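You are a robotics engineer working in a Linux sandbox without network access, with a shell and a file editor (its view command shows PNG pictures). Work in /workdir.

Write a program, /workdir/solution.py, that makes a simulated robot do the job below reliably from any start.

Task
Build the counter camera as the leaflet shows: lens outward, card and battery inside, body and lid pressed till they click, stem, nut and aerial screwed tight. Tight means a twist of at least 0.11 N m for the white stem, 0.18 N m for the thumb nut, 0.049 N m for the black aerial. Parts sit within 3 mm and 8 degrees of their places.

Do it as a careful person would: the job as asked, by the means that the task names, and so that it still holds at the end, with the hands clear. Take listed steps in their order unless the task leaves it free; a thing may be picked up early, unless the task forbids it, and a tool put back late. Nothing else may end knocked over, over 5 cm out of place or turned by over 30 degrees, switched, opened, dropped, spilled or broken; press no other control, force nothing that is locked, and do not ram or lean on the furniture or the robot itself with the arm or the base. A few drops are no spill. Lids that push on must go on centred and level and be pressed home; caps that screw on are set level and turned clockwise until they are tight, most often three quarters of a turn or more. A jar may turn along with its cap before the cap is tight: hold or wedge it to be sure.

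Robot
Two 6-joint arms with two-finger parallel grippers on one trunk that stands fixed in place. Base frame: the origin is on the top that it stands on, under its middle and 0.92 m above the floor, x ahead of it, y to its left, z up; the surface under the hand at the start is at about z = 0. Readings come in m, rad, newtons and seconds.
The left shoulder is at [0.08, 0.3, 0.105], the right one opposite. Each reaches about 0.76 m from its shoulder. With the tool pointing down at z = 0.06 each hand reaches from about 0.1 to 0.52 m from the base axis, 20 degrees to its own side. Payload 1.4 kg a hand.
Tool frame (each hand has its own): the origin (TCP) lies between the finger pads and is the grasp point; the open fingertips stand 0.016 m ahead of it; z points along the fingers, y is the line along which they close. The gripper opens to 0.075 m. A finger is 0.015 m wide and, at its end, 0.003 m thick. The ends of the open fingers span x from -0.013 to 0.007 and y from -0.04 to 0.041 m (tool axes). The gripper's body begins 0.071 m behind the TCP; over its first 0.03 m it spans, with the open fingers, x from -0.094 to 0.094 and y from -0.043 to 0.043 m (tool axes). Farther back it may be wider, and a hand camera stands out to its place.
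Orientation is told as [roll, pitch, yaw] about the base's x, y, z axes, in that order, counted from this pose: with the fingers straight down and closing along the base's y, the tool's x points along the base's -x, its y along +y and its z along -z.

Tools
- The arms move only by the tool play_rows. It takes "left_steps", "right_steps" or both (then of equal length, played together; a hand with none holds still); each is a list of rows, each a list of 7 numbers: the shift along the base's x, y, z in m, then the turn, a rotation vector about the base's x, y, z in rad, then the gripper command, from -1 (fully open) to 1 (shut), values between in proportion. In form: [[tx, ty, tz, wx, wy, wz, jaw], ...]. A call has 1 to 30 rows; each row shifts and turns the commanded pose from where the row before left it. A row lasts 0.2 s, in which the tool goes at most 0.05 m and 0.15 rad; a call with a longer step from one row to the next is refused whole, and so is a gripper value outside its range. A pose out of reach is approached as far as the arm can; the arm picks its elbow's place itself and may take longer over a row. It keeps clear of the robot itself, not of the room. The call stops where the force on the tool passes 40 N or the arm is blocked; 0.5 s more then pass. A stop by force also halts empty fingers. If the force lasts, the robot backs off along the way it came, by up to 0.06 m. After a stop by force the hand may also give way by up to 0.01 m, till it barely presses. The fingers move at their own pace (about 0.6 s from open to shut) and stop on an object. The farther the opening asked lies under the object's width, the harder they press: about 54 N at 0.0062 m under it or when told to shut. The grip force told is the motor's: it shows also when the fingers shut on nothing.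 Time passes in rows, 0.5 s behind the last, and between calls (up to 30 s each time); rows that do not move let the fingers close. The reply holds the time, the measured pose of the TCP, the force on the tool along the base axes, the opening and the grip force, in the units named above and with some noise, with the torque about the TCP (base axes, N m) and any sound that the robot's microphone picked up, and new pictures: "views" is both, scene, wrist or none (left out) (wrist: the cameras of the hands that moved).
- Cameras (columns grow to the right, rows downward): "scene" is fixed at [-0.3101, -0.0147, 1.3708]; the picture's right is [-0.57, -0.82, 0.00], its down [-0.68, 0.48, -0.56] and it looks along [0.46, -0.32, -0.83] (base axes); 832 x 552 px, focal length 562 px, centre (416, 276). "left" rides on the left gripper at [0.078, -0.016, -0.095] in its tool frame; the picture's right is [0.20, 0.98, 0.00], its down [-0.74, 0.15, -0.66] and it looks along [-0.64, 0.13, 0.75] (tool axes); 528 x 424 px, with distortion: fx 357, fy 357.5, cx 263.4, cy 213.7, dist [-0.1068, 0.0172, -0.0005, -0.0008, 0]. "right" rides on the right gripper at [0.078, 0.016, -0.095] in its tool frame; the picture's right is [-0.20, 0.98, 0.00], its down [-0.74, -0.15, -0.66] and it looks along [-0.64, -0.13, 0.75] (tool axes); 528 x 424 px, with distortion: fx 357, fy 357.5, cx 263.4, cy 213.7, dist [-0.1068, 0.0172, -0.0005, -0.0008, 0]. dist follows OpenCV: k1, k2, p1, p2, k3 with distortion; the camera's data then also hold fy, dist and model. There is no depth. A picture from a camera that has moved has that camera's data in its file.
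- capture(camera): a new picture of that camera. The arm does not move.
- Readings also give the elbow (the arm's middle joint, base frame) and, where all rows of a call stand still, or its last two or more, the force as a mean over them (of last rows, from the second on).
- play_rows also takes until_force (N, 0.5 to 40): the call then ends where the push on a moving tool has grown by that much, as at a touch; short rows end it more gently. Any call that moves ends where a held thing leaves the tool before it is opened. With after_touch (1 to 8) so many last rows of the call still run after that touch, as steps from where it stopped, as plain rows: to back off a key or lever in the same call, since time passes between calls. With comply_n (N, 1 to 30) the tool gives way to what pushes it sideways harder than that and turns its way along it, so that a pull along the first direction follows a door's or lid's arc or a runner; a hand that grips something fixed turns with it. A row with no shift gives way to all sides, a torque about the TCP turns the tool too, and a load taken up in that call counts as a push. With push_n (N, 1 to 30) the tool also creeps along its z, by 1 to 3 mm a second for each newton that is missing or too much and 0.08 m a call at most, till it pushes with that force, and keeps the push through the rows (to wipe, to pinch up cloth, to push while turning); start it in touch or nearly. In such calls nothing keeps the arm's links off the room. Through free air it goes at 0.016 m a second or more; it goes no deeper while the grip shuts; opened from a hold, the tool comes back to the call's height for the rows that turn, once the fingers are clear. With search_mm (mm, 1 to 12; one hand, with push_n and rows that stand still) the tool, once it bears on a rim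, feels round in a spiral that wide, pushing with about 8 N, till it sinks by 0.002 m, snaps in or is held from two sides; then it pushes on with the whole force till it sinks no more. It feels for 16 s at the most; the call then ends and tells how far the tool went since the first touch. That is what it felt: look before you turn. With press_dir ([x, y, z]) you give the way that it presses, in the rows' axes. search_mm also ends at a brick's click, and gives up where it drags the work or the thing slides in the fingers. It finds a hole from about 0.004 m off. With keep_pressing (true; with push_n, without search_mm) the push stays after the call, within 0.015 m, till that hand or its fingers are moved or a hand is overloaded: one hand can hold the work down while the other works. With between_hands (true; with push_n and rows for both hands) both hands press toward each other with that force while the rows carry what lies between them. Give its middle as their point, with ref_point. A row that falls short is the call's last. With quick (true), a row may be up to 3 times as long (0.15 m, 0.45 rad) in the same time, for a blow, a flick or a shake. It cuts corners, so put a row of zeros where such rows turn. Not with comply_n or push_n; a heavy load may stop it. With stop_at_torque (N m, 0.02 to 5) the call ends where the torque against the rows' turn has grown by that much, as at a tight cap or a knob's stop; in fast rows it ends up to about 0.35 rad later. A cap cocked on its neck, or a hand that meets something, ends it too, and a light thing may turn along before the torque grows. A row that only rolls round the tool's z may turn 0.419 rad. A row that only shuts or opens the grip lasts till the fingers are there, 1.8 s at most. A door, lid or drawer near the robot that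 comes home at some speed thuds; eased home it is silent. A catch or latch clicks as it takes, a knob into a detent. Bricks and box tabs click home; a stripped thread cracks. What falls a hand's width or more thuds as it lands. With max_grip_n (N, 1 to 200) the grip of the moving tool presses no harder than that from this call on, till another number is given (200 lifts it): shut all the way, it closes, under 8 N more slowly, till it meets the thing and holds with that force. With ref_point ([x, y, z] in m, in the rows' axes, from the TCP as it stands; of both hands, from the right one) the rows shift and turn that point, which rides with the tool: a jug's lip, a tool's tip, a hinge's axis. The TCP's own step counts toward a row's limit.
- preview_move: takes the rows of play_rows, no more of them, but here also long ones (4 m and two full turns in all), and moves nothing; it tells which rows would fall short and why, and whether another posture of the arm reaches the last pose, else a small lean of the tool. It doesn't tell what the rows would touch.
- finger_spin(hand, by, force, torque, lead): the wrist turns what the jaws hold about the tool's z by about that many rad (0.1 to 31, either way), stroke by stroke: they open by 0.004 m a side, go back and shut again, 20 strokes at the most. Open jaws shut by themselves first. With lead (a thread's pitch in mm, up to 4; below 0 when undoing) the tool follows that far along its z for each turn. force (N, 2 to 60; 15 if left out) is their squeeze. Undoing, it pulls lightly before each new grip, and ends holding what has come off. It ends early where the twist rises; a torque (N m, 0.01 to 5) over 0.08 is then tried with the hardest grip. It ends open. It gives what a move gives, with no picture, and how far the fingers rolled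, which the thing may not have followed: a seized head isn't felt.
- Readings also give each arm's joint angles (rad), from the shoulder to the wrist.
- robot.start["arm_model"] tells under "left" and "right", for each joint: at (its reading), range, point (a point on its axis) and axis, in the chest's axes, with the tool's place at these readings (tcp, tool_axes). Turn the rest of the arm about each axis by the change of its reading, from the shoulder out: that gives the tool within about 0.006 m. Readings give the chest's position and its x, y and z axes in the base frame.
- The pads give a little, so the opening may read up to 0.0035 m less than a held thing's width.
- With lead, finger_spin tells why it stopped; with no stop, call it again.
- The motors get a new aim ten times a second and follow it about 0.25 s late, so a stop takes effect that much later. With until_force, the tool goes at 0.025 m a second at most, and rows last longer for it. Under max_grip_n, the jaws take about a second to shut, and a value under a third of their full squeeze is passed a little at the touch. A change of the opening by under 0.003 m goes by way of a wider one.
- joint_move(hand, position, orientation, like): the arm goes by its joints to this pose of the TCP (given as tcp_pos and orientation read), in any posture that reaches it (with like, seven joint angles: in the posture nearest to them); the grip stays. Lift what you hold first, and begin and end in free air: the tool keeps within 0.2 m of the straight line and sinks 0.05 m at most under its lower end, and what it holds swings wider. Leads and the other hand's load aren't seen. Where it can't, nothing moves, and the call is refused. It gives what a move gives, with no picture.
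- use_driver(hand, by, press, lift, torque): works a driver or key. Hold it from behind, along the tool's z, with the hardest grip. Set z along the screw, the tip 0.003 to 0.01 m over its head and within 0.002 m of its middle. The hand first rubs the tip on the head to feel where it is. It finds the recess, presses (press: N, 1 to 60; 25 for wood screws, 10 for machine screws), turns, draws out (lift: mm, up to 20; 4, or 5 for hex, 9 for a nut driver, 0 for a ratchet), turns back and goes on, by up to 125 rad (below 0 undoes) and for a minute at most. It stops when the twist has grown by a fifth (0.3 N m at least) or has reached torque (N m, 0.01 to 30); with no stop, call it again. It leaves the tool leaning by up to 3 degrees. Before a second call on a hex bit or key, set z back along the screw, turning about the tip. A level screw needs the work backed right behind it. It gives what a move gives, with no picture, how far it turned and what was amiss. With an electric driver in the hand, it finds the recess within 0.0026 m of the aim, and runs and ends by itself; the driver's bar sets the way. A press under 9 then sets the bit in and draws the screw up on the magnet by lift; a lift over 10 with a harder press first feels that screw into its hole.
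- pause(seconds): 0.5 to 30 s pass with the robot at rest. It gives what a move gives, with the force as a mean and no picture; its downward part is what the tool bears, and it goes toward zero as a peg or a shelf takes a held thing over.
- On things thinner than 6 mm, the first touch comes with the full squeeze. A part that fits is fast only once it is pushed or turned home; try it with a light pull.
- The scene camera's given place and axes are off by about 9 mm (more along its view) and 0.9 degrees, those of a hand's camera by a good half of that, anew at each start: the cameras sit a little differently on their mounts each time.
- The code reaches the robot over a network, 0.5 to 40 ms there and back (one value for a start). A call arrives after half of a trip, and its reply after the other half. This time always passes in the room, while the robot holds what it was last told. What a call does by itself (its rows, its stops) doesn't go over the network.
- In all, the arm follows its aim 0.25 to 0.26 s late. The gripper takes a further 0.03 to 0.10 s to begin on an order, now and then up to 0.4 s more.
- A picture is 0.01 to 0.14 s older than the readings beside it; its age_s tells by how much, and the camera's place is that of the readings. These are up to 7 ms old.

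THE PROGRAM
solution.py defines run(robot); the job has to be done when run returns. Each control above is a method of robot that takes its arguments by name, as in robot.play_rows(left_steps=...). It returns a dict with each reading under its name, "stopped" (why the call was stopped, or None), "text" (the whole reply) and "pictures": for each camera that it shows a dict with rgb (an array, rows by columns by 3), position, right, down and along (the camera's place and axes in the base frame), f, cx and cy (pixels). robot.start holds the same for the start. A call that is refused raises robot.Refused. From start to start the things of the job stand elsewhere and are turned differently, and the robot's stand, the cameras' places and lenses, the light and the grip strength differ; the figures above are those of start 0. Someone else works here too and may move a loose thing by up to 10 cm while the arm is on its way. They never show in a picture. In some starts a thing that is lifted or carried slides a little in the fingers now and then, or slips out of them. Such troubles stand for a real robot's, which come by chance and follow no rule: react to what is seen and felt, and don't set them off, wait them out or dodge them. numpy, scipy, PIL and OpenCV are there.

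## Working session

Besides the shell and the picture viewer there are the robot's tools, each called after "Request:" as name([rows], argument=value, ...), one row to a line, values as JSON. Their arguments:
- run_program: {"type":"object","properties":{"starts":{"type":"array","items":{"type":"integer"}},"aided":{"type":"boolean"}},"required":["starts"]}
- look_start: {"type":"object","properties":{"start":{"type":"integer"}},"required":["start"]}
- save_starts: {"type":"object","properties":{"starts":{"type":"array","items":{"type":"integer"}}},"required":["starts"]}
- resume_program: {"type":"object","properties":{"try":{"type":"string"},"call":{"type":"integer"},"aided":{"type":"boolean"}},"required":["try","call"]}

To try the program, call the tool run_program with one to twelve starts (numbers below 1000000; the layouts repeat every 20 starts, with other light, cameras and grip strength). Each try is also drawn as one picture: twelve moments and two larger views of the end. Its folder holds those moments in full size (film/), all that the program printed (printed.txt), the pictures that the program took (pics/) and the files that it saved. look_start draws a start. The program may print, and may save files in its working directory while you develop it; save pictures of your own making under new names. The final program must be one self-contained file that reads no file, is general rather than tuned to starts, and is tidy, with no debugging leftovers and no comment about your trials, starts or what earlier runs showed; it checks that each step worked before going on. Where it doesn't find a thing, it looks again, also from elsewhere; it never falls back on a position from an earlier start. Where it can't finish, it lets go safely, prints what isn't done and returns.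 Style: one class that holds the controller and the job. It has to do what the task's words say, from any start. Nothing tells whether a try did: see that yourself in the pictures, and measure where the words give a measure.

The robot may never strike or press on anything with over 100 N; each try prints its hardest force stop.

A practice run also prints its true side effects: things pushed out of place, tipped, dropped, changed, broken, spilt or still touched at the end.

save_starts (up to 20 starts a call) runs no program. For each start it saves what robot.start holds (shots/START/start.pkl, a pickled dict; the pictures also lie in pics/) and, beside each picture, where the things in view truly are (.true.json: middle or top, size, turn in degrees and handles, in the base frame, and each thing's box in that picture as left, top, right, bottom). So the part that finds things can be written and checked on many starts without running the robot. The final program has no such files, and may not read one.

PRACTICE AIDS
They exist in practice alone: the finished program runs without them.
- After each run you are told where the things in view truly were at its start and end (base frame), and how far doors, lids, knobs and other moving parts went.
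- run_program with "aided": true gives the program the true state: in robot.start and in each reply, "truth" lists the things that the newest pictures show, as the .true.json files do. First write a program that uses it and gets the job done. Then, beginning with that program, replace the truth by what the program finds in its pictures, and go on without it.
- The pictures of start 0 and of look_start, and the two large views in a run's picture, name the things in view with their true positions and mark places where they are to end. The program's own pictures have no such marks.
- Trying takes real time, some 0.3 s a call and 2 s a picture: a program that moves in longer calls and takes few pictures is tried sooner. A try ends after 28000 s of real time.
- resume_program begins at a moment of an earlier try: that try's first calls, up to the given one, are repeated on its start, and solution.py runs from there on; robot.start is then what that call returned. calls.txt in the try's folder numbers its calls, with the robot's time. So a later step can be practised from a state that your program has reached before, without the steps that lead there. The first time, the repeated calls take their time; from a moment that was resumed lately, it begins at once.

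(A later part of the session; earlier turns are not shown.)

```bash
cd /workdir; cat src/a_geometry.py
```

```text
"""Builds the counter camera of the leaflet with two soft arms and their wrist cameras.

One Kalman filter holds what is believed about the arms (base, joint and camera errors) and about
every part. Each picture corrects it by fitting the edges of the parts' shapes and of the fingers.
Lengths are in metres; shapes and the tables that describe them are written in millimetres.
"""
import contextlib
import functools
import itertools
import re
from types import SimpleNamespace as Record

import cv2
import numpy as np
from numpy.linalg import inv, norm, solve
from scipy.sparse.csgraph import shortest_path
from scipy.spatial import ConvexHull
from scipy.spatial.distance import cdist
from scipy.spatial.transform import Rotation

MM = 1e-3
DEG = np.pi / 180
X, Y, Z = np.eye(3)
SIDE = {'left': 1, 'right': -1}
OTHER = {'left': 'right', 'right': 'left'}
JOINTS = [0, 1, 3, 4, 5, 6]
FINGERS_DOWN = np.diag([-1., 1., -1., 1.])
OPEN = 75 * MM
REST = np.array([-.25, -.25, 1.6, 1.2, np.pi / 2, 0])


# ---------------------------------------------------------------- poses

def unit(v):
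    return v / np.maximum(norm(v, axis=-1, keepdims=True), 1e-12)


def pose(shift=(0, 0, 0), turn=(0, 0, 0)):
    """The 4 x 4 poses of shifts and rotation vectors."""
    shift, turn = np.broadcast_arrays(np.asarray(shift, float), np.asarray(turn, float))
    result = np.zeros(shift.shape[:-1] + (4, 4))
    matrices = Rotation.from_rotvec(turn.reshape(-1, 3).copy()).as_matrix()
    result[..., :3, :3] = matrices.reshape(shift.shape + (3,))
    result[..., :3, 3] = shift
    result[..., 3, 3] = 1
    return result


def yawed(angle):
    return pose(turn=np.multiply.outer(angle, Z))


def lifted(height):
    return pose(np.multiply.outer(height, Z))


def from_axes(axes, origin):
    return pose(origin, Rotation.from_matrix(np.transpose(axes)).as_rotvec())


def rotvec(matrices):
    flat = matrices[..., :3, :3].reshape(-1, 3, 3)
    return Rotation.from_matrix(flat).as_rotvec().reshape(matrices.shape[:-2] + (3,))


def gap(start, end):
    """Shift and turn from one pose to another, in the axes of the first."""
    step = inv(start) @ end
    return np.concatenate([step[..., :3, 3], rotvec(step)], -1)


def nudged(frame, step):
    """A pose moved by a shift and a turn in its own axes."""
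    return frame @ pose(step[:3], step[3:])


def place(frame, points):
    """Points given in a frame, told in its parent's axes."""
    return points @ np.swapaxes(frame[..., :3, :3], -1, -2) + frame[..., None, :3, 3]


def skew(v):
    return np.cross(np.eye(3), v)


def adjoint(frame):
    turn = frame[:3, :3]
    return np.block([[turn, skew(frame[:3, 3]) @ turn], [np.zeros((3, 3)), turn]])


def heading(frame):
    return np.arctan2(frame[..., 1, 0], frame[..., 0, 0])


def levelled(frame):
    return pose(frame[:3, 3], heading(frame) * Z)


def wrapped(angle, period=2 * np.pi):
    return (angle + period / 2) % period - period / 2


def spaced(start, end, count):
    return start + np.multiply.outer((np.arange(count) + .5) / count, np.subtract(end, start))


# ---------------------------------------------------------------- shapes
# An edge point is a row: centre of its rounding, tangent, the normals of its two faces, radius of
# the rounding, and for the outline of a rod the side on which it lies.

def edge(start, end, first, second, soft, step=3 * MM):
    count = int(np.clip(round(norm(end - start) / step), 2, 15 + 120 * norm(end - start)))
    inward = soft * (first + second) / (1 + first @ second)
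    rest = np.r_[unit(end - start), first, second, soft, 0]
    return [np.r_[point - inward, rest] for point in spaced(start, end, count)]


def solid(corners, edges, frame=np.eye(4)):
    """A convex piece; without corners it is a hollow, of which only the rim counts."""
    edges = np.reshape(edges, (-1, 14))
    edges[:, :3] = place(frame, edges[:, :3])
    for column in (3, 6, 9):
        edges[:, column:column + 3] = edges[:, column:column + 3] @ frame[:3, :3].T
    planes = np.tile([0, 0, 0, 1. if corners is None else -1.], (18, 1))
    if corners is not None:
        corners = place(frame, np.asarray(corners))
        faces = np.unique(ConvexHull(corners).equations.round(5), axis=0)
        planes[:len(faces)] = faces
    return Record(corners=corners, edges=edges, planes=planes)


def box(x, y, z, soft=0., frame=np.eye(4), hollow=False):
    """A box between the given bounds; a single number stands for plus and minus that."""
    low, high = np.array([(-v, v) if np.isscalar(v) else v for v in (x, y, z)]).T * MM
    middle, half, soft, edges = (low + high) / 2, (high - low) / 2, soft * MM, []
    for along, u, v in itertools.product(range(3), (-1, 1), (-1, 1)):
        first, second = np.eye(3)[(along + 1) % 3] * u, np.eye(3)[(along + 2) % 3] * v
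        centre = middle + (first + second) * half
        reach = np.eye(3)[along] * max(half[along] - soft - .5 * MM, .1 * MM)
        if hollow:
            if first[2] + second[2] <= 0:
                continue
            first, second = (n if n[2] else -n for n in (first, second))
        edges += edge(centre - reach, centre + reach, first, second, soft)
    return solid(None if hollow else list(itertools.product(*zip(low, high))), edges, frame)


def rod(radius, z, soft=0., top=None, rims=(0, 1), frame=np.eye(4), hollow=False):
    """A cylinder or cone along the z axis of a frame."""
    radii, z, soft = np.array([radius, top or radius]) * MM, np.array(z) * MM, soft * MM
    edges = []
    for end in (1,) if hollow else rims:
        up = 2 * end - 1
        for angle in spaced(0, 2 * np.pi, int(np.clip(radius * 2.2, 12, 70))):
            out = np.array([np.cos(angle), np.sin(angle), 0])
            centre = out * (radii[end] - soft) + Z * (z[end] - up * soft)
            edges.append(np.r_[centre, np.cross(Z, out), up * Z, -out if hollow else out, soft, 0])
    if hollow:
        return solid(None, edges, frame)
    count = int(np.clip((z[1] - z[0]) / (2.5 * MM), 3, 20))
    for height, r in spaced(np.array([z[0] + soft, radii[0]]), [z[1] - soft, radii[1]], count):
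        edges += [np.r_[Z * height, Z, np.zeros(6), r, side] for side in (-1, 1)]
    ring = [(np.cos(angle), np.sin(angle)) for angle in spaced(0, 2 * np.pi, 16)]
    corners = [(r * c, r * s, height) for r, height in zip(radii, z) for c, s in ring]
    return solid(corners, edges, frame)


def shape(*solids):
    edges = np.vstack([piece.edges for piece in solids])
    corners = np.vstack([piece.corners for piece in solids if piece.corners is not None])
    planes, size = np.array([piece.planes for piece in solids]), np.ptp(corners, axis=0)
    cloud = corners.min(0) + np.random.default_rng(0).random((int(size.max() * 2e4), 3)) * size
    depth = -(np.c_[cloud, np.ones(len(cloud))] @ np.swapaxes(planes, 1, 2)).max(2)
    inside = np.abs(depth[0]) < 3 * MM if size.max() > .3 else depth.max(0) > 0
    return Record(solids=solids, edges=edges, corners=corners, planes=planes,
                  skin=np.vstack([corners, edges[edges[:, 13] == 0, :3][::2]]),
                  inner=cloud[inside][:50 + int(size.max() / (2 * MM))],
                  owner=np.repeat(range(len(solids)), [len(piece.edges) for piece in solids]),
                  middle=corners.min(0) + size / 2, radius=norm(size) / 2, girth=np.median(size))


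# Sections of a finger: z, x of its sloping side, y of its inner and outer face.
FINGER = np.array([[16, -3.6, 0, 2.6], [8, -12.2, 0, 4.3], [-11.5, -29, .6, 7.6],
                   [-26, -42.5, 1.7, 13.3], [-45, -56.5, 2.6, 21.5], [-71, -62, 3, 29]]) * MM
FINGER_FRONT = 7 * MM


@functools.lru_cache(maxsize=64)
def fingers(width):
    """Both fingers in the tool frame, with points all over them for clearance checks."""
    solids, skin = [], []
    for side in (-1, 1):
        rings = np.array([[(x, side * (width / 2 + y), z) for x, y in
                           ((back, inner), (FINGER_FRONT, inner), (FINGER_FRONT, outer), (back, outer))]
                          for z, back, inner, outer in FINGER])
        for level, (upper, lower) in enumerate(zip(rings, rings[1:])):
            middle, edges = (upper + lower) / 2, []
            for k in range(3 if level < 4 else 0):
                normals = unit(np.cross(lower[k] - upper[k], middle[[k - 1, k + 1]] - middle[k]))
                normals *= np.sign(normals @ (middle[k] - middle.mean(0)))[:, None]
                edges += edge(upper[k], lower[k], *normals, .8 * MM)
            solids.append(solid(np.vstack([upper, lower]), edges))
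            for ring in np.linspace(upper, lower, 3, endpoint=False):
                count = 3 + level // 2 * 2
                skin += [np.linspace(ring[0], ring[1], count), np.linspace(ring[3], ring[2], count)]
    result = shape(*solids)
    result.skin = np.vstack(skin)
    return result


# Balls (x, y, z, radius) that cover the left gripper's body and camera, in its tool frame.
GRIPPER = np.array([(x, y, -84, 15) for x in (-80, -60, -40, -20, 0, 18) for y in (-30, -10, 10, 30)]
                   + [(-44, 0, z, 33) for z in (-110, -135, -160, -185)]
                   + [(-80, 0, -106, 20), (82, -17, -101, 21), (52, -12, -108, 11), (25, -8, -114, 11),
                      (12, -18, -62, 14)]) * MM

LENS = pose((0, -33 * MM, 35.6 * MM), 90 * DEG * X)
BOSS = pose((0, 44.3 * MM, 0))
SHAPES = {
    'foot': shape(rod(62, (0, 13), 2), rod(13.5, (13, 22)), rod(3.4, (22, 34), 1, rims=(1,))),
    'stem': shape(rod(11, (0, 75), .4), rod(2.9, (75, 100.7), .5)),
    'arm': shape(rod(13, (0, 14), frame=BOSS), rod(3, (0, 14), frame=BOSS, hollow=True),
                 box(12, (-2.3, 36), (0, 5.6)), box(24.4, (-57, -2.3), (0, 13.6))),
    'nut': shape(rod(14.7, (3.3, 15)), rod(3, (0, 15), hollow=True), solid(rod(7, (0, 3.3)).corners, [])),
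    'body': shape(box(28, (-33, 38.3), (9.3, 61), .5), box(24.4, (-29.3, 12.8), (61, 67)),
                  box(20, (-20.3, 25.7), (0, 9.3)), box(17.8, (-26, -6.4), (20, 66.3), hollow=True),
                  rod(2.9, (61, 72.5), 1, frame=pose((0, 29.5 * MM, 0))),
                  rod(19.6, (0, 3.3), frame=LENS), rod(9.4, (3.3, 7.4), frame=LENS)),
    'card': shape(box(12, 1, (0, 32))),
    'battery': shape(box(17, 9, (0, 57), 2.1)),
    'lid': shape(box(28, 25, (0, 23), 1.5)),
    'aerial': shape(rod(6.7, (0, 42), rims=(0,)), rod(6.7, (42, 52), top=5.5, rims=()),
                    rod(5.5, (52, 87.3), 1, top=4.2, rims=(1,))),
    'board': shape(box(59.7, 119.7, (0, 8), 1.8),
                   *(box((-55.5, 2), (y - 2.5, y + 2.5), (8, 12.6)) for y in (22.5, -54.7, -80))),
    'block': shape(box(26, 50, (0, 20), .7), box(18.6, (13.3, 34.2), (5, 20), hollow=True)),
    'leaflet': shape(box(210, (0, 297), (-2, 0), frame=pose(-96.5 * MM * Y, 63 * DEG * X)),
                     solid([(x, y, z) for x in (-.21, .21) for y, z in ((-.094, 0), (.0965, 0), (.03, .24))], [])),
}

# The colour of each thing against the counter's, as logarithms of lightness, warmth and greenness, and their spread.
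BLUE, GREY = ((.1, -.5, .08), (.7, .17, .15)), ((.3, .12, 0), (.33, .12, .08))
COLOURS = {
    'leaflet': ((.85, .2, 0), (.45, .2, .1)),
    'board': BLUE,
    'block': BLUE,
    'foot': ((-.42, .16, 0), (.33, .13, .08)),
    'body': ((.7, .2, 0), (.55, .15, .08)),
    'stem': ((.9, .2, 0), (.45, .15, .08)),
    'arm': GREY,
    'lid': GREY,
    'battery': ((0, 1.55, .18), (1.2, .6, .25)),
    'aerial': ((-.75, .08, 0), (.5, .22, .1)),
    'nut': ((-.8, .13, 0), (.45, .17, .1)),
    'card': ((-.2, .8, -.45), (1., .7, .28)),
}
TINTS = np.array([[1 / 3, 1, -.5], [1 / 3, 0, 1], [1 / 3, -1, -.5]], np.float32)

# Room that the arms keep out of: the robot's mast and arm sockets, the counter's back and the goods on the left.
KEEP_OUT = [shape(rod(54, (0, 100)), rod(40, (100, 500), top=105, frame=pose(10 * MM * X))),
            *(shape(rod(60, (0, 135), frame=pose((.06, side * .3, 0)))) for side in (1, -1)),
            shape(box((660, 800), 900, (0, 300))), shape(box((-100, 700), (560, 900), (0, 250)))]
# Room in which things may stand that have not been seen yet: the parts, and the leaflet behind them.
UNEXPLORED = [shape(box((100, 700), 600, (0, 115))),
              shape(solid([(x, y, z) for x, z in ((.46, 0), (.58, .27), (.7, .27), (.7, 0)) for y in (-.31, .31)], []))]
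# The low goods on the right, from their near edge on.
GOODS = shape(box((60, 700), (-600, 0), (0, 55)))


def distances(form, frame, points):
    """How far points are at least from a shape; negative inside it."""
    local = place(inv(frame), points.reshape(-1, 3))
    result = norm(local - form.middle, axis=1) - form.radius
    near = result < 70 * MM
    planes = form.planes.reshape(-1, 4)
    heights = local[near] @ planes[:, :3].T + planes[:, 3]
    result[near] = heights.reshape(-1, *form.planes.shape[:2]).max(2).min(1)
    return result.reshape(points.shape[:-1])


# ---------------------------------------------------------------- pictures

def picture(data):
    """A wrist picture with its lens data and colour gradients."""
    tone = cv2.GaussianBlur(16 * np.sqrt(data['rgb'].astype(np.float32) + 8), (0, 0), .7)
    slopes = [cv2.Sobel(tone, cv2.CV_32F, dx, 1 - dx, scale=1 / 8) for dx in (1, 0)]
    return Record(rgb=data['rgb'], slopes=slopes, ridges=None,
                  tints=np.log(cv2.blur(data['rgb'], (3, 3)) + np.float32(6)) @ TINTS,
                  focal=np.array([data['f'], data['fy']]), centre=np.array([data['cx'], data['cy']]),
                  dist=np.array(data['dist'], float), size=np.array(data['rgb'].shape[1::-1]))


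def project(pic, points):
    """Pixels of points given in the camera's frame."""
    flat = points[..., :2] / np.maximum(points[..., 2:], MM)
    k1, k2, p1, p2, _ = pic.dist
    square = np.minimum((flat ** 2).sum(-1, keepdims=True), 1.8)
    scale = 1 + square * (k1 + square * k2) + 2 * (flat * (p2, p1)).sum(-1, keepdims=True)
    return pic.centre + pic.focal * (flat * scale + square * (p2, p1))


def rays(pic, pixels):
    flat = (np.asarray(pixels, float).reshape(-1, 1, 2) - pic.centre) / pic.focal
    flat = cv2.undistortPoints(flat, np.eye(3), pic.dist)[:, 0]
    return unit(np.c_[flat, np.ones(len(flat))])


def in_view(pic, points, border=4):
    """Which points fall on the picture, above the strip that the gripper's rail covers."""
    pixels = project(pic, points)
    inside = (pixels > border) & (pixels < pic.size * (1, .87) - border)
    return inside.all(-1) & (points[..., 2] > 30 * MM)


def sample(image, pixels):
    grid = pixels.reshape(len(pixels), -1, 2).astype(np.float32)
    values = cv2.remap(image, grid, None, cv2.INTER_LINEAR, borderMode=cv2.BORDER_REPLICATE)
    return values.reshape(pixels.shape[:-1] + (-1,))


def likeness(name, tints):
    """How well tints, told against the counter's, match a thing's colour: 0 to 1."""
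    middle, spread = np.array(COLOURS[name], np.float32)
    return np.exp(-.7 * np.square(np.square((tints - middle) / spread).sum(-1)))


def silhouette(pic, form, frame):
    """The pixels that a shape covers, given its frame in camera axes, with a little to spare."""
    mask = np.zeros(pic.size[::-1], np.uint8)
    for piece in form.solids:
        if piece.corners is not None:
            cloud = place(frame, np.linspace(piece.corners[:, None], piece.corners, 5).reshape(-1, 3))
            cloud = cloud[norm(cloud[:, :2], axis=1) < 1.3 * cloud[:, 2]]
            if len(cloud) > 2:
                cv2.fillConvexPoly(mask, cv2.convexHull(project(pic, cloud).astype(np.int32)), 1)
    return cv2.dilate(mask, np.ones((7, 7))) > 0


def moved_planes(planes, frame, grow):
    result = planes @ inv(frame)
    result[..., 3] -= grow
    return result


def behind_solids(points, planes):
    """For each point and solid: does the solid lie between the origin and the point?"""
    rate = (points @ planes[..., :3].reshape(-1, 3).T).reshape(len(points), *planes.shape[:2])
    rate = np.where(np.abs(rate) < 1e-9, 1e-9, rate)
    cut = -planes[..., 3] / rate
    return np.where(rate < 0, cut, 0).max(-1).clip(0) < np.where(rate > 0, cut, 1).min(-1).clip(None, 1)


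def behind_balls(points, balls):
    way = unit(points)
    along = (way @ balls[:, :3].T).clip(0, norm(points, axis=1)[:, None])
    return (norm(along[..., None] * way[:, None] - balls[:, :3], axis=2) < balls[:, 3]).any(1)


def outline(pic, form, frame, screen=None):
    """The edge points of a shape that show, given its frame and what screens it in camera axes."""
    centre, tangent, first, second = np.split(form.edges[:, :12], 4, axis=1)
    radius, side = form.edges[:, 12:13], form.edges[:, 13]
    sight = inv(frame)[:3, 3] - centre
    facing = np.array([(normal * unit(sight)).sum(1) for normal in (first, second)])
    rim = (side != 0) | (facing.min(0) < .06)
    across = unit(np.cross(tangent, sight))
    toward = np.cross(across, tangent)
    across *= np.where(side != 0, side, np.sign((across * (first + second)).sum(1) + 1e-12))[:, None]
    lean = radius / np.maximum((toward * sight).sum(1, keepdims=True), radius + 1e-6)
    graze = across * np.sqrt(1 - lean ** 2) + toward * lean
    local = centre + radius * np.where(rim[:, None], graze, unit(first + second))
    points = place(frame, local)
    kept = np.flatnonzero(((side != 0) | (facing.max(0) > .06)) & in_view(pic, points))
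    own = behind_solids(points[kept], moved_planes(form.planes, frame, -.4 * MM))
    own[np.arange(len(kept)), form.owner[kept]] = False
    kept = kept[~own.any(1)]
    if screen is not None:
        hidden = behind_solids(points[kept], screen.planes).any(1) | behind_balls(points[kept], screen.balls)
        kept = kept[~hidden]
    local, points, pixels = local[kept], points[kept], project(pic, points[kept])
    flow = np.stack([project(pic, points + 1e-5 * axis) - pixels for axis in frame[:3, :3].T], -1) / 1e-5
    normal = unit((flow @ tangent[kept, :, None])[:, ::-1, 0] * (1, -1))
    normal *= np.sign((normal * (flow @ across[kept, :, None])[..., 0]).sum(1))[:, None]
    flow = np.concatenate([flow, np.cross(local[:, None], flow)], -1)
    return Record(index=kept, local=local, tangent=tangent[kept], pixels=pixels, normal=normal, rim=rim[kept], flow=flow,
                  rows=(normal[:, None] @ flow)[:, 0])


def edge_candidates(pic, seen, reach):
    """Offsets and weights of the picture's edges along the normal of each edge point."""
    offsets = np.arange(-reach - .5, reach + .6, .5)
    normal = seen.normal[:, None]
    along = normal[..., ::-1] * (1, -1)
    line = seen.pixels[:, None] + offsets[:, None] * normal
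    dx, dy = (sum(sample(slope, line + k * along) for k in (-1.5, 0, 1.5)) / 3 for slope in pic.slopes)
    strength, astray = (norm(dx * way[..., :1] + dy * way[..., 1:], axis=-1) for way in (normal, along))
    before, here, after = strength[:, :-2], strength[:, 1:-1], strength[:, 2:]
    peak = (here >= before) & (here > after) & (here > 2) & (here > 1.6 * astray[:, 1:-1])
    refined = offsets[1:-1] + .25 * (before - after) / np.minimum(before - 2 * here + after, -1e-6)
    return np.where(peak, refined, 0), peak * (np.minimum(here, 20) / 20) ** .8


def best_shift(pic, pixels, directions, weights, spread):
    """The shift in the picture, likely under a 2 x 2 covariance, at which an outline fits best."""
    pad = 64
    if pic.ridges is None:
        pic.ridges = []
        for angle in np.arange(8) * np.pi / 8:
            c, s, (dx, dy) = np.float32(np.cos(angle)), np.float32(np.sin(angle)), pic.slopes
            ridge = (norm(c * dx + s * dy, axis=2) - norm(c * dy - s * dx, axis=2) - .7).clip(0, 5) / 5
            pic.ridges.append(np.pad(cv2.GaussianBlur(cv2.dilate(ridge, np.ones((3, 3))), (0, 0), 1.2), pad))
    span = int(min(3.5 * np.sqrt(spread.diagonal().max()) + 2, pad))
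    bins = np.round(np.arctan2(directions[:, 0], -directions[:, 1]) * 8 / np.pi).astype(int) % 8
    score = np.zeros((2 * span + 1, 2 * span + 1), np.float32)
    for (u, v), k, weight in zip(pixels.clip(0, pic.size - 1).round().astype(int) + pad, bins, weights.tolist()):
        score += weight * pic.ridges[k][v - span:v + span + 1, u - span:u + span + 1]
    shifts = np.stack(np.meshgrid(*[np.arange(-span, span + 1)] * 2), -1)
    score = score / weights.sum() - .012 * ((shifts @ inv(spread + 4 * np.eye(2))) * shifts).sum(-1)
    best = np.unravel_index(score.argmax(), score.shape)
    return shifts[best], score[best]


def slide(pic, form, frame, spread, screen):
    """Moves and turns an uncertain shape to where its outline fits best as a whole."""
    seen = outline(pic, form, frame, screen)
    if len(seen.index) < 12:
        return None
    flow = seen.flow.mean(0)
    blur = flow @ spread @ flow.T
    gain = spread @ flow.T @ inv(blur + 2 * np.eye(2))
    sizes, axes = np.linalg.eigh(spread - gain @ flow @ spread)
    root = axes * np.sqrt(sizes.clip(0))
    _, warps, ways = np.linalg.svd(seen.rows @ root / np.sqrt(len(seen.rows)), full_matrices=False)
    if blur.trace() < 4 and warps[0] < 1.2:
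        return Record(frame=frame, spread=spread, score=0)
    counts = np.minimum(np.floor(warps / 1.2), (5, 3, 1, 0, 0, 0)).astype(int)
    grid = np.array(list(itertools.product(*(np.arange(-n, n + 1) * 2.6 / (n + .5) for n in counts))))
    root, few, found = root @ ways.T, slice(None, None, len(seen.rows) // 120 + 1), []
    for point in grid[norm(grid, axis=1) < 2.7]:
        trial = nudged(frame, root @ point)
        pixels, ahead = (project(pic, place(trial, seen.local[few] + k * MM * seen.tangent[few])) for k in (0, 1))
        shift, score = best_shift(pic, pixels, ahead - pixels, np.where(seen.rim[few], 1., .5), blur)
        found.append((score - .012 * point @ point, nudged(trial, gain @ shift)))
    score, frame = max(found, key=lambda pair: pair[0])
    root = root / (counts + 1)
    return Record(frame=frame, spread=root @ root.T, score=score)


def align(pic, form, expected, spread, screen, start=None):
    """Fits a shape's pose in the camera's frame to the picture's edges, given a prior on it."""
    start = start or slide(pic, form, expected, spread, screen)
    if start is None:
        return None
    frame, prior, blur = start.frame, inv(spread + 1e-10 * np.eye(6)), None
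    for _ in range(3):
        seen = outline(pic, form, frame, screen)
        if len(seen.index) < 12:
            return None
        if blur is None:
            blur = np.sqrt(((seen.rows @ start.spread) * seen.rows).sum(1)).clip(0, 5)[:, None]
        blur = np.full((len(seen.index), 1), blur.mean()) if len(blur) != len(seen.index) else blur
        offsets, weights = edge_candidates(pic, seen, np.ceil(2.5 + 2 * blur.max()))
        known, step = gap(expected, frame), np.zeros(6)
        for _ in range(5):
            width = .8 + blur
            miss = offsets - (seen.rows @ step)[:, None]
            share = weights * np.exp(-.5 * (miss / width) ** 2)
            share /= share.sum(1, keepdims=True) + .06
            trust = np.where(seen.rim, 1., .35) / (.8 * width[:, 0]) ** 2
            information = seen.rows.T @ (seen.rows * (trust * share.sum(1))[:, None])
            pull = seen.rows.T @ (trust * (share * offsets).sum(1))
            step = solve(information + prior, pull - prior @ known)
            blur = blur * .72
        frame = nudged(frame, step)
    hits = ((np.abs(miss) < 1.1) & (weights > 0)).any(1)
    count = np.where(seen.rim, 1., .3)
    return Record(frame=frame, information=information, pull=pull - information @ step, seen=seen, hits=hits,
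                  quality=hits @ count / count.sum(), count=count.sum())
```

```bash
cd /workdir; cat src/b_belief.py
```

```text
# ---------------------------------------------------------------- the controller and the job

# Standard deviations of a pose: x, y, z in mm, then the turns about them in mrad.
ON_COUNTER = (15, 15, .3, 2, 2, 100)
IN_HAND = (.8, .3, .8, 15, 40, 40)
SHAPE_ERROR = (.2, .2, .2, 4, 4, 4)
# How many times less exact than that some shapes are.
ROUGH = {'board': 6, 'leaflet': 15}
# Joint errors in mrad: fixed offsets, give under gravity (per N m), and what changes with posture.
JOINT_OFFSET = (10, 12, 12, 35, 35, 35)
JOINT_GIVE = ((.8, 1, 4, 8), (1, 1.5, 3, 6))
JOINT_WOBBLE = np.array([2.4, 1.5, 1.8, 2.5, 2.5, 2.5])
# How hard the joints pull toward their command, in N m per rad.
STIFFNESS = np.array([80, 80, 80, 40, 10, 10])

COUNTER = np.stack(np.meshgrid(np.arange(.07, .6, .02), np.arange(-.32, .5, .02), [0]), -1).reshape(-1, 3)
# What share of a thing's outline has to fit for it to be recognised.
RECOGNISED = .7
# What share of the outline fits in a clear case, where that is less than three quarters.
CLEAR = {'nut': .65, 'board': .6, 'foot': .7, 'arm': .72}
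ROUND = ('foot', 'stem', 'nut', 'aerial')
# What share of a thing has to show for it to be recognised, where that is less than usual.
LEAST_SHOWN = {'leaflet': .15, 'board': .55, 'card': .35}
# In how many turns a thing looks much the same at first sight.
LOOK_ALIKES = {'board': 2, 'block': 2, 'body': 8, 'lid': 4, 'arm': 2, 'battery': 4, 'card': 4}
# Things of one colour, of which one may be taken for the other.
RIVALS = {'arm': 'lid', 'lid': 'arm'}

HOVER, GAPE = 15 * MM, 5 * MM
PAD, TIP = np.array([[1, 0, 11], [1.7, 0, 16]]) * MM
PITCHES = np.array([0, 10, 20, 30, 40]) * DEG
LOW_PITCHES = np.array([50, 60, 70]) * DEG
# How far a held part may sink in the fingers without touching anything on its way.
SAG = 20 * MM
ALL_ROUND = [(yaw, None) for yaw in range(0, 360, 15)]
# For each part: where the pads take it (mm), the yaws of the tool with the width between the pads,
# its width if it is round, and the squeeze in N.
GRIPS = {
    'stem': Record(at=(0, 0, 60), ways=ALL_ROUND, width=22, squeeze=30),
    'arm': Record(at=(0, 44.3, 10), ways=[(side + yaw, None) for side in (90, 270) for yaw in (-30, -15, 0, 15, 30)],
                  width=26, squeeze=40),
    'nut': Record(at=(0, 0, 10), ways=ALL_ROUND, width=29, squeeze=30),
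    'body': Record(at=(0, 2.7, 42), ways=[(90, 56), (270, 56)], squeeze=45),
    'card': Record(at=(0, 0, 28), ways=[(0, 2), (180, 2), (90, 24), (270, 24)], squeeze=20),
    'battery': Record(at=(0, 0, 52), ways=[(0, 18), (180, 18), (90, 34), (270, 34)], squeeze=30),
    'lid': Record(at=(0, 0, 13), ways=[(0, 50), (180, 50), (90, 56), (270, 56)], squeeze=40),
    'aerial': Record(at=(0, 0, 36), ways=ALL_ROUND, width=13.4, squeeze=20),
}
# For each part, in the leaflet's order: what it goes on and where it sits there (mm), how much
# higher it is as it enters, and by how many degrees it can turn and still be the same.
SEATS = {
    'stem': Record(on='foot', at=(0, 0, 22.2), hover=27, entry=12, drop=4, period=15),
    'arm': Record(on='stem', at=(0, -44.3, 75), hover=40, entry=26, drop=0, period=360),
    'nut': Record(on='stem', at=(0, 0, 89), hover=27, entry=12, drop=4, period=15),
    'body': Record(on='arm', at=(0, -32.35, 5.8), hover=24, entry=8, drop=0, period=360),
    'card': Record(on='body', at=(0, 5.7, 47), hover=35, entry=20, drop=1.5, period=180),
    'battery': Record(on='body', at=(0, -16.2, 22.5), hover=59.5, entry=44.5, drop=2, period=180),
    'lid': Record(on='body', at=(0, -8.25, 61), hover=28, entry=6, drop=2, period=180),
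    'aerial': Record(on='body', at=(0, 29.5, 61), hover=27, entry=11.5, drop=4, period=15),
}
# For each screwed part: the twist that ends a stroke, well over what counts as tight, and the squeeze at which
# the pads slip a little above that.
THREADS = {
    'stem': Record(twist=.18, squeeze=18),
    'nut': Record(twist=.27, squeeze=22),
    'aerial': Record(twist=.1, squeeze=14),
}
LATCHED = ('body', 'lid')


def require(condition, complaint):
    """Breaks off a step that did not work."""
    if not condition:
        raise RuntimeError(complaint)


def noise(deviation, about=np.eye(4)):
    """The covariance of independent errors; those of a pose may be told in another frame that rides with it."""
    result = np.diag(np.square(np.multiply(deviation, MM)))
    return adjoint(about) @ result @ adjoint(about).T if len(result) == 6 else result


@functools.lru_cache(maxsize=None)
def grips(name):
    """All ways to hold a part: tool poses in its frame, with their widths, yaws, pitches and drawbacks."""
    table = GRIPS[name]
    leans = np.r_[PITCHES, LOW_PITCHES] if name == 'nut' else PITCHES
    yaws, widths, pitches = np.array([(yaw * DEG, (width or table.width) * MM, pitch)
                                      for pitch in leans for yaw, width in table.ways]).T
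    tools = pose(np.multiply(table.at, MM)) @ pointing(yaws, pitches) @ pose(-PAD)
    costs = .4 * pitches + .5 * (widths > 5 * widths.min())
    return Record(tools=tools, widths=widths, yaws=yaws, pitches=pitches, costs=costs)


def clearing(name):
    """How far open fingers have to rise from their grip on a part to be well clear of it."""
    return SHAPES[name].corners[:, 2].max() - GRIPS[name].at[2] * MM + 1.3 * HOVER


def pointing(yaws, pitches):
    """Orientations of a tool that points down, leaning toward its camera by the pitches."""
    return yawed(yaws) @ pose(turn=np.outer(-pitches, Y)) @ FINGERS_DOWN


class CameraBuilder:
    """Looks at the parts, plans for both arms and puts the camera together."""

    def __init__(self, robot):
        self.robot, self.reply = robot, robot.start
        self.value, self.slot, self.parent, self.cov = {}, {}, {}, np.zeros((0, 0))
        self.arms = {hand: self.new_arm(hand) for hand in SIDE}
        self.known, self.trust, self.mounted = [], dict.fromkeys(SHAPES, 0), ['foot']
        self.zones = [(zone, np.eye(4)) for zone in KEEP_OUT + UNEXPLORED]
        self.latches, self.bearings, self.done = 0, [], []
        self.random = np.random.default_rng(0)
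        self.lens = picture(robot.start['pictures']['left'])
        for name in SHAPES:
            self.add_block(name, np.eye(4), ON_COUNTER)

    # ------------------------------------------------------------ arms

    def new_arm(self, hand):
        start = self.robot.start
        model, chest = start['arm_model'][hand], np.array(start['chest position'])
        points, axes = np.array(model['point'])[JOINTS] + chest, unit(np.array(model['axis'])[JOINTS])
        screws = np.zeros((6, 4, 4))
        for screw, point, axis in zip(screws, points, axes):
            screw[:3] = np.c_[skew(axis), np.cross(point, axis)]
        tool = from_axes(model['tool_axes'], model['tcp'] + chest)
        wrist = place(tool, np.array([[-44, 0, -166]]) * MM)[0]
        ridge = unit(np.cross(points[3] - points[2], axes[2]))
        ridge *= np.sign(ridge[2]) * 45 * MM
        balls = [(1, p, 45) for p in np.linspace(points[1], points[2], 6)[3:]]
        balls += [(2, p, 42) for p in np.linspace(points[2] + ridge, points[3], 7)]
        balls += [(3, points[4] + 15 * MM * unit(points[4] - wrist), 40), (3, (points[3] + points[4]) / 2, 40)]
        balls += [(5, p, r / MM) for p, r in zip(place(tool, GRIPPER[:, :3] * (1, SIDE[hand], 1)), GRIPPER[:, 3])]
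        masses = [(points[1] + points[2]) / 2, (points[2] + points[3]) / 2, (points[3] + points[4]) / 2,
                  points[5], tool[:3, 3] - .1 * tool[:3, 2]]
        view = start['pictures'][hand]
        camera = from_axes([view['right'], view['down'], view['along']], view['position'])
        self.add_block((hand, 'base'), pose(points[0]), (6, 6, 6, 12, 15, 8))
        self.add_block((hand, 'joints'), np.r_[np.zeros(6), JOINT_GIVE[0], np.zeros(6)] * MM,
                       np.r_[JOINT_OFFSET, JOINT_GIVE[1], JOINT_WOBBLE])
        self.add_block((hand, 'camera'), inv(self.read_pose(hand)) @ camera, (4.5, 4.5, 4.5, 10, 10, 10))
        self.parent[hand, 'camera'] = hand
        home = np.array(model['at'])[JOINTS]
        return Record(home=home, limits=np.array(model['range'])[JOINTS].T, points=points, axes=axes,
                      screws=screws, tool=tool, masses=np.array(masses), q=home, way=np.zeros(6),
                      links=[link for link, _, _ in balls], centres=np.array([p for _, p, _ in balls]),
                      radii=np.array([r for _, _, r in balls]) * MM, aim=self.read_pose(hand),
                      trim=np.zeros(6), tied=False, counter_tints=[], jaw=OPEN, width=start[hand + '_width'],
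                      holds=None, claim=np.zeros((0, 6)), refused=np.zeros((0, 6)))

    def read_pose(self, hand):
        turn = Rotation.from_euler('xyz', self.reply[hand + '_orientation']).as_rotvec()
        return pose(self.reply[hand + '_tcp_pos'], turn) @ FINGERS_DOWN

    def chain(self, hand, q):
        """The links' motions from the home posture, and the joints' screw axes, for an ideal arm."""
        arm = self.arms[hand]
        angle = (q - arm.home)[..., None, None]
        links = np.eye(4) + np.sin(angle) * arm.screws + (1 - np.cos(angle)) * (arm.screws @ arm.screws)
        for k in range(1, 6):
            links[..., k, :, :] = links[..., k - 1, :, :] @ links[..., k, :, :]
        axes = (links[..., :3, :3] @ arm.axes[..., None])[..., 0]
        points = place(links, arm.points[:, None])[..., 0, :]
        return Record(links=links, axes=axes, points=points, tool=links[..., 5, :, :] @ arm.tool)

    def ideal_joints(self, hand, targets, q, rounds=20):
        """Joint angles near q that bring an ideal arm to the targets, and whether they do."""
        low, high = self.arms[hand].limits
        q = np.broadcast_to(q, targets.shape[:-2] + (6,))
        for _ in range(rounds):
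            now = self.chain(hand, q)
            turn = rotvec(targets[..., :3, :3] @ np.swapaxes(now.tool[..., :3, :3], -1, -2))
            error = np.concatenate([targets[..., :3, 3] - now.tool[..., :3, 3], .2 * turn], -1)
            if np.abs(error).max() < 1e-6:
                break
            rates = np.concatenate([np.cross(now.axes, now.tool[..., None, :3, 3] - now.points), .2 * now.axes], -1)
            step = solve(rates @ np.swapaxes(rates, -1, -2) + 2e-5 * np.eye(6), rates @ error[..., None])[..., 0]
            q = (q + step / np.maximum(np.abs(step).max(-1, keepdims=True) / .5, 1)).clip(low - .15, high + .15)
        return q, np.abs(error).max(-1) < 2e-4

    def joint_error(self, hand, q):
        """How far the joints truly are from their readings, and how that hangs on the belief."""
        arm, now = self.arms[hand], self.chain(hand, q)
        centres = place(now.links[..., 1:, :, :], arm.masses[:, None])[..., 0, :]
        basis = np.zeros(np.shape(q) + (16,))
        basis[..., :6] = basis[..., 10:] = np.eye(6)
        weights = 9.81 * np.array([1.5, 1., .47, .4, .7])
        for k in range(1, 5):
            lever = centres[..., k - 1:, :] - now.points[..., k:k + 1, :]
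            basis[..., k, 5 + k] = -np.cross(now.axes[..., k:k + 1, :], lever)[..., 2] @ weights[k - 1:]
        return basis @ self.value[hand, 'joints'] - (2.2 * MM * arm.way[0], 0, 0, 0, 0, 0), basis

    def base_error(self, hand):
        return self.value[hand, 'base'] @ pose(-self.arms[hand].points[0])

    def posture(self, hand, q):
        """Where the tool and the balls that cover the arm truly are at the readings q."""
        arm, base = self.arms[hand], self.base_error(hand)
        now = self.chain(hand, q + self.joint_error(hand, q)[0])
        balls = place(base @ now.links[..., arm.links, :, :], arm.centres[:, None])[..., 0, :]
        return base @ now.tool, balls

    def joints_for(self, hand, targets, near=None):
        """The readings at which the tool truly is at the targets, and their room to the limits."""
        arm = self.arms[hand]
        if near is None:
            near = np.tile(arm.home, targets.shape[:-2] + (1,))
            out = targets[..., :3, 3] - .166 * targets[..., :3, 2] - .044 * targets[..., :3, 0] - arm.points[0]
            near[..., 0] = arm.axes[0, 2] * np.arctan2(out[..., 1], out[..., 0])
        q, reached = self.ideal_joints(hand, inv(self.base_error(hand)) @ targets, near)
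        q = q - self.joint_error(hand, q - self.joint_error(hand, q)[0])[0]
        return q, np.where(reached, np.minimum(q - arm.limits[0], arm.limits[1] - q).min(-1), -1)

    def take_readings(self, reply):
        self.reply = reply
        for hand, arm in self.arms.items():
            told = np.array(reply[hand + '_joint angles'])[JOINTS]
            q = self.ideal_joints(hand, self.read_pose(hand), told)[0]
            moved = q - arm.q
            arm.way = (arm.way + moved / 4e-3).clip(-1, 1)
            arm.q, arm.width = q, reply[hand + '_width']
            kept = np.exp(-np.minimum(norm(moved) / .6 + (norm(moved) > MM) * np.array([.4, .05, .05, .1, .1, .1]), 5))
            wobble = np.arange(self.slot[hand, 'joints'].stop - 6, self.slot[hand, 'joints'].stop)
            self.value[hand, 'joints'][10:] *= kept
            self.cov[wobble] *= kept[:, None]
            self.cov[:, wobble] *= kept
            self.cov[wobble, wobble] += (1 - kept ** 2) * (JOINT_WOBBLE * MM) ** 2

    # ------------------------------------------------------------ belief

    def add_block(self, name, value, deviation):
        size = len(self.cov)
        self.value[name], self.parent[name] = value, None
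        self.slot[name] = slice(size, size + len(deviation))
        self.cov = np.pad(self.cov, (0, len(deviation)))
        self.loosen(name, deviation)

    def doubts(self, name, deviation, about=np.eye(4)):
        """Errors of one block as a covariance of the whole belief; those of a pose are kept in its parent's axes."""
        cov, value = np.zeros_like(self.cov), self.value[name]
        cov[self.slot[name], self.slot[name]] = noise(deviation, value @ about if value.ndim == 2 else None)
        return cov

    def loosen(self, name, deviation, about=np.eye(4)):
        self.cov += self.doubts(name, deviation, about)

    def jostle(self):
        """Allows for the little that the work on it may have shifted the camera."""
        self.loosen('foot', (1, 1, 0, 0, 0, 0))
        if 'arm' in self.mounted:
            self.loosen('arm', (0, 0, 0, 0, 0, 20), BOSS)

    def believe(self, name, parent, relative, deviation, about=np.eye(4)):
        """Forgets what was known of a thing and takes it to be at a pose in its parent's frame."""
        self.parent[name], self.value[name] = parent, relative
        self.cov[self.slot[name]] = self.cov[:, self.slot[name]] = 0
        self.loosen(name, deviation, about)
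        if name not in self.known:
            self.known.append(name)

    def locate(self, name):
        """A frame's pose, and how its twist in base axes hangs on the errors of the belief."""
        rates = np.zeros((6, len(self.cov)))
        if name is None:
            return np.eye(4), rates
        if name in SIDE:
            q, base = self.arms[name].q, self.base_error(name)
            error, basis = self.joint_error(name, q)
            now = self.chain(name, q + error)
            screws = np.c_[np.cross(now.points, now.axes), now.axes].T
            rates[:, self.slot[name, 'base']] = np.eye(6)
            rates[:, self.slot[name, 'joints']] = adjoint(base) @ screws @ basis
            return base @ now.tool, rates
        origin, rates = self.locate(self.parent[name])
        rates[:, self.slot[name]] += adjoint(origin)
        return origin @ self.value[name], rates

    def root(self, name):
        """The thing that stands on the counter and carries this one."""
        return self.root(self.parent[name]) if self.parent.get(name) in SHAPES else name

    def where(self, name):
        return self.locate(name)[0]

    def relation(self, name, viewer):
        """A frame's pose in another, and how its twist in its own axes hangs on the errors."""
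        (frame, rates), (origin, origin_rates) = self.locate(name), self.locate(viewer)
        return inv(origin) @ frame, adjoint(inv(frame)) @ (rates - origin_rates)

    def hand_over(self, name, parent):
        """Lets a thing ride with another frame from now on, without changing what is known of it."""
        relative, rates = self.relation(name, parent)
        change = np.eye(len(self.cov))
        change[self.slot[name]] = adjoint(relative) @ rates
        self.cov = change @ self.cov @ change.T
        self.parent[name], self.value[name] = parent, relative

    def correct(self, name, viewer, frame, information, pull=np.zeros(6)):
        """Takes in a measurement of a frame's pose in another, given in information form."""
        before, step = dict(self.value), np.zeros(len(self.cov))
        for _ in range(2):
            expected, rates = self.relation(name, viewer)
            gain = self.cov @ rates.T @ inv(np.eye(6) + information @ rates @ self.cov @ rates.T)
            step = gain @ (pull + information @ (rates @ step - gap(frame, expected)))
            for key, value in before.items():
                part = step[self.slot[key]]
                self.value[key] = value + part if value.ndim == 1 else nudged(value, adjoint(inv(value)) @ part)
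        self.cov = self.cov - gain @ information @ rates @ self.cov
        self.cov = (self.cov + self.cov.T) / 2

    # ------------------------------------------------------------ seeing

    def form(self, name):
        return fingers(round(self.arms[name].width, 4)) if name in SIDE else SHAPES[name]

    def screens(self, hand):
        """All that may hide something from a hand's camera, in that camera's frame."""
        back = inv(self.where((hand, 'camera')))
        planes = {name: moved_planes(self.form(name).planes, back @ self.where(name), grow * MM)
                  for name, grow in [(hand, .7), (OTHER[hand], 1.5)] + [(name, -.4) for name in self.known]}
        other = self.arms[OTHER[hand]]
        return planes, np.c_[place(back, self.posture(OTHER[hand], other.q)[1]), other.radii]

    @staticmethod
    def screen_for(name, screens):
        return Record(planes=np.vstack([p for key, p in screens[0].items() if key != name]), balls=screens[1])

    def slack(self, name):
        """How far a thing and its carriers may have shifted unseen: in the fingers, on a seat or on the counter."""
        if self.parent[name] in SIDE:
            return self.doubts(name, (3.5, .6, 5, 30, 140, 140), inv(self.value[name]) @ pose(PAD))
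        if self.parent[name] is None:
            tilt = (2, 80, 80) if name == 'arm' else (.3, 2, 2)
            return self.doubts(name, (6, 6, *tilt, 120 * (name not in ROUND)))
        if name == 'arm':
            own = self.doubts(name, (0, 0, 0, 0, 0, 100) if 'nut' in self.done else (.3, .3, 2, 60, 40, 150), BOSS)
        else:
            fast = name in self.done and (name in THREADS or name in LATCHED and not self.unlatched())
            own = self.doubts(name, (.3, .3, 4, 15, 15, 10)) * (not fast)
        return own + .3 * self.slack(self.parent[name])

    def fit(self, name, hand, pic, screens, slack=0., guess=None):
        """Fits a thing to a picture, starting from the belief or from a guess at its pose, and judges the fit."""
        form = self.form(name)
        expected, rates = self.relation(None if guess else name, (hand, 'camera'))
        if guess:
            expected, rates = expected @ guess.frame, adjoint(inv(guess.frame)) @ rates
        spread = rates @ (self.cov + slack) @ rates.T + (guess.spread if guess else 0)
        fit = align(pic, form, expected, spread, self.screen_for(name, screens))
        if fit is not None:
            depth = np.r_[(inv(expected)[:3, 3] - form.middle) * .45 * MM / form.girth, 0, 0, 0]
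            fit.error = ROUGH.get(name, 1) ** 2 * noise(SHAPE_ERROR, pose(form.middle)) + np.outer(depth, depth)
            shift = gap(expected, fit.frame)
            fit.surprise = shift @ solve(spread + fit.error, shift)
            fit.good = fit.quality > .52 + 3 / fit.count and fit.surprise < 25 + 200 * max(fit.quality - .65, 0)
            fit.clear = fit.good and fit.quality > CLEAR.get(name, .75) and fit.surprise < 16
            fit.wide = spread[:3, :3].trace() > (3 * MM) ** 2
        return fit

    def absorb(self, name, hand, fit):
        """Corrects the belief by a fit, trusting it no further than the shapes are exact and the outline fits."""
        error = fit.error * (1 + 25 * max(CLEAR.get(name, .75) - fit.quality, 0)) ** 2
        damping = inv(np.eye(6) + fit.information @ error)
        self.correct(name, (hand, 'camera'), fit.frame, damping @ fit.information, damping @ fit.pull)

    def refit(self, name, hand, pic, screens, anchored):
        """Fits a thing that is not quite where it was expected: it may have shifted, or the camera may be off."""
        best, widening = self.fit(name, hand, pic, screens), 0
        if best is None or best.clear or best.count < 20 or name in (hand, 'leaflet'):
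            return best
        slack = self.slack(name)
        if not anchored and self.parent[name] != hand:
            slack = slack + self.doubts((hand, 'joints'), np.r_[np.zeros(10), 4 * JOINT_WOBBLE])
        count, needed = best.count, max(best.quality + (.06 if best.surprise < 16 else -.03), CLEAR.get(name, .75) - .1)
        for scale in (1, 3) if self.parent[name] in SIDE or not anchored else (1,):
            fit = self.fit(name, hand, pic, screens, scale ** 2 * slack)
            if fit is not None and fit.good and fit.quality > max(needed, .6 + 4 / fit.count) and fit.count > .7 * count:
                best, widening, needed = fit, scale ** 2 * slack, fit.quality + .06
        self.cov += widening
        return best

    def study(self, hand, pic):
        """Fits the fingers and every known thing to a picture, the clear cases first; returns the fits by name."""
        arm, fits, screens = self.arms[hand], {}, self.screens(hand)
        distance = {name: norm(self.relation(name, (hand, 'camera'))[0][:3, 3]) for name in self.known}
        names = sorted((name for name in self.known if distance[name] < .5),
                       key=lambda name: (self.trust[name] < 2, -np.sqrt(len(SHAPES[name].edges)) / distance[name]))
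        queue, anchored = [hand] * (arm.width > 20 * MM and not arm.holds) + names, False
        for name in queue:
            first = name not in fits
            fit = self.fit(name, hand, pic, screens) if first else self.refit(name, hand, pic, screens, anchored)
            if fit is None:
                continue
            fits[name] = fit
            if first and not fit.clear:
                queue.append(name)
            elif fit.good:
                self.absorb(name, hand, fit)
                anchored |= fit.count > 60 and name not in (hand, arm.holds, *ROUGH)
                screens = self.screens(hand) if fit.wide else screens
        self.balance(hand, pic, screens)
        self.review(hand, pic, fits, screens)
        return fits
```

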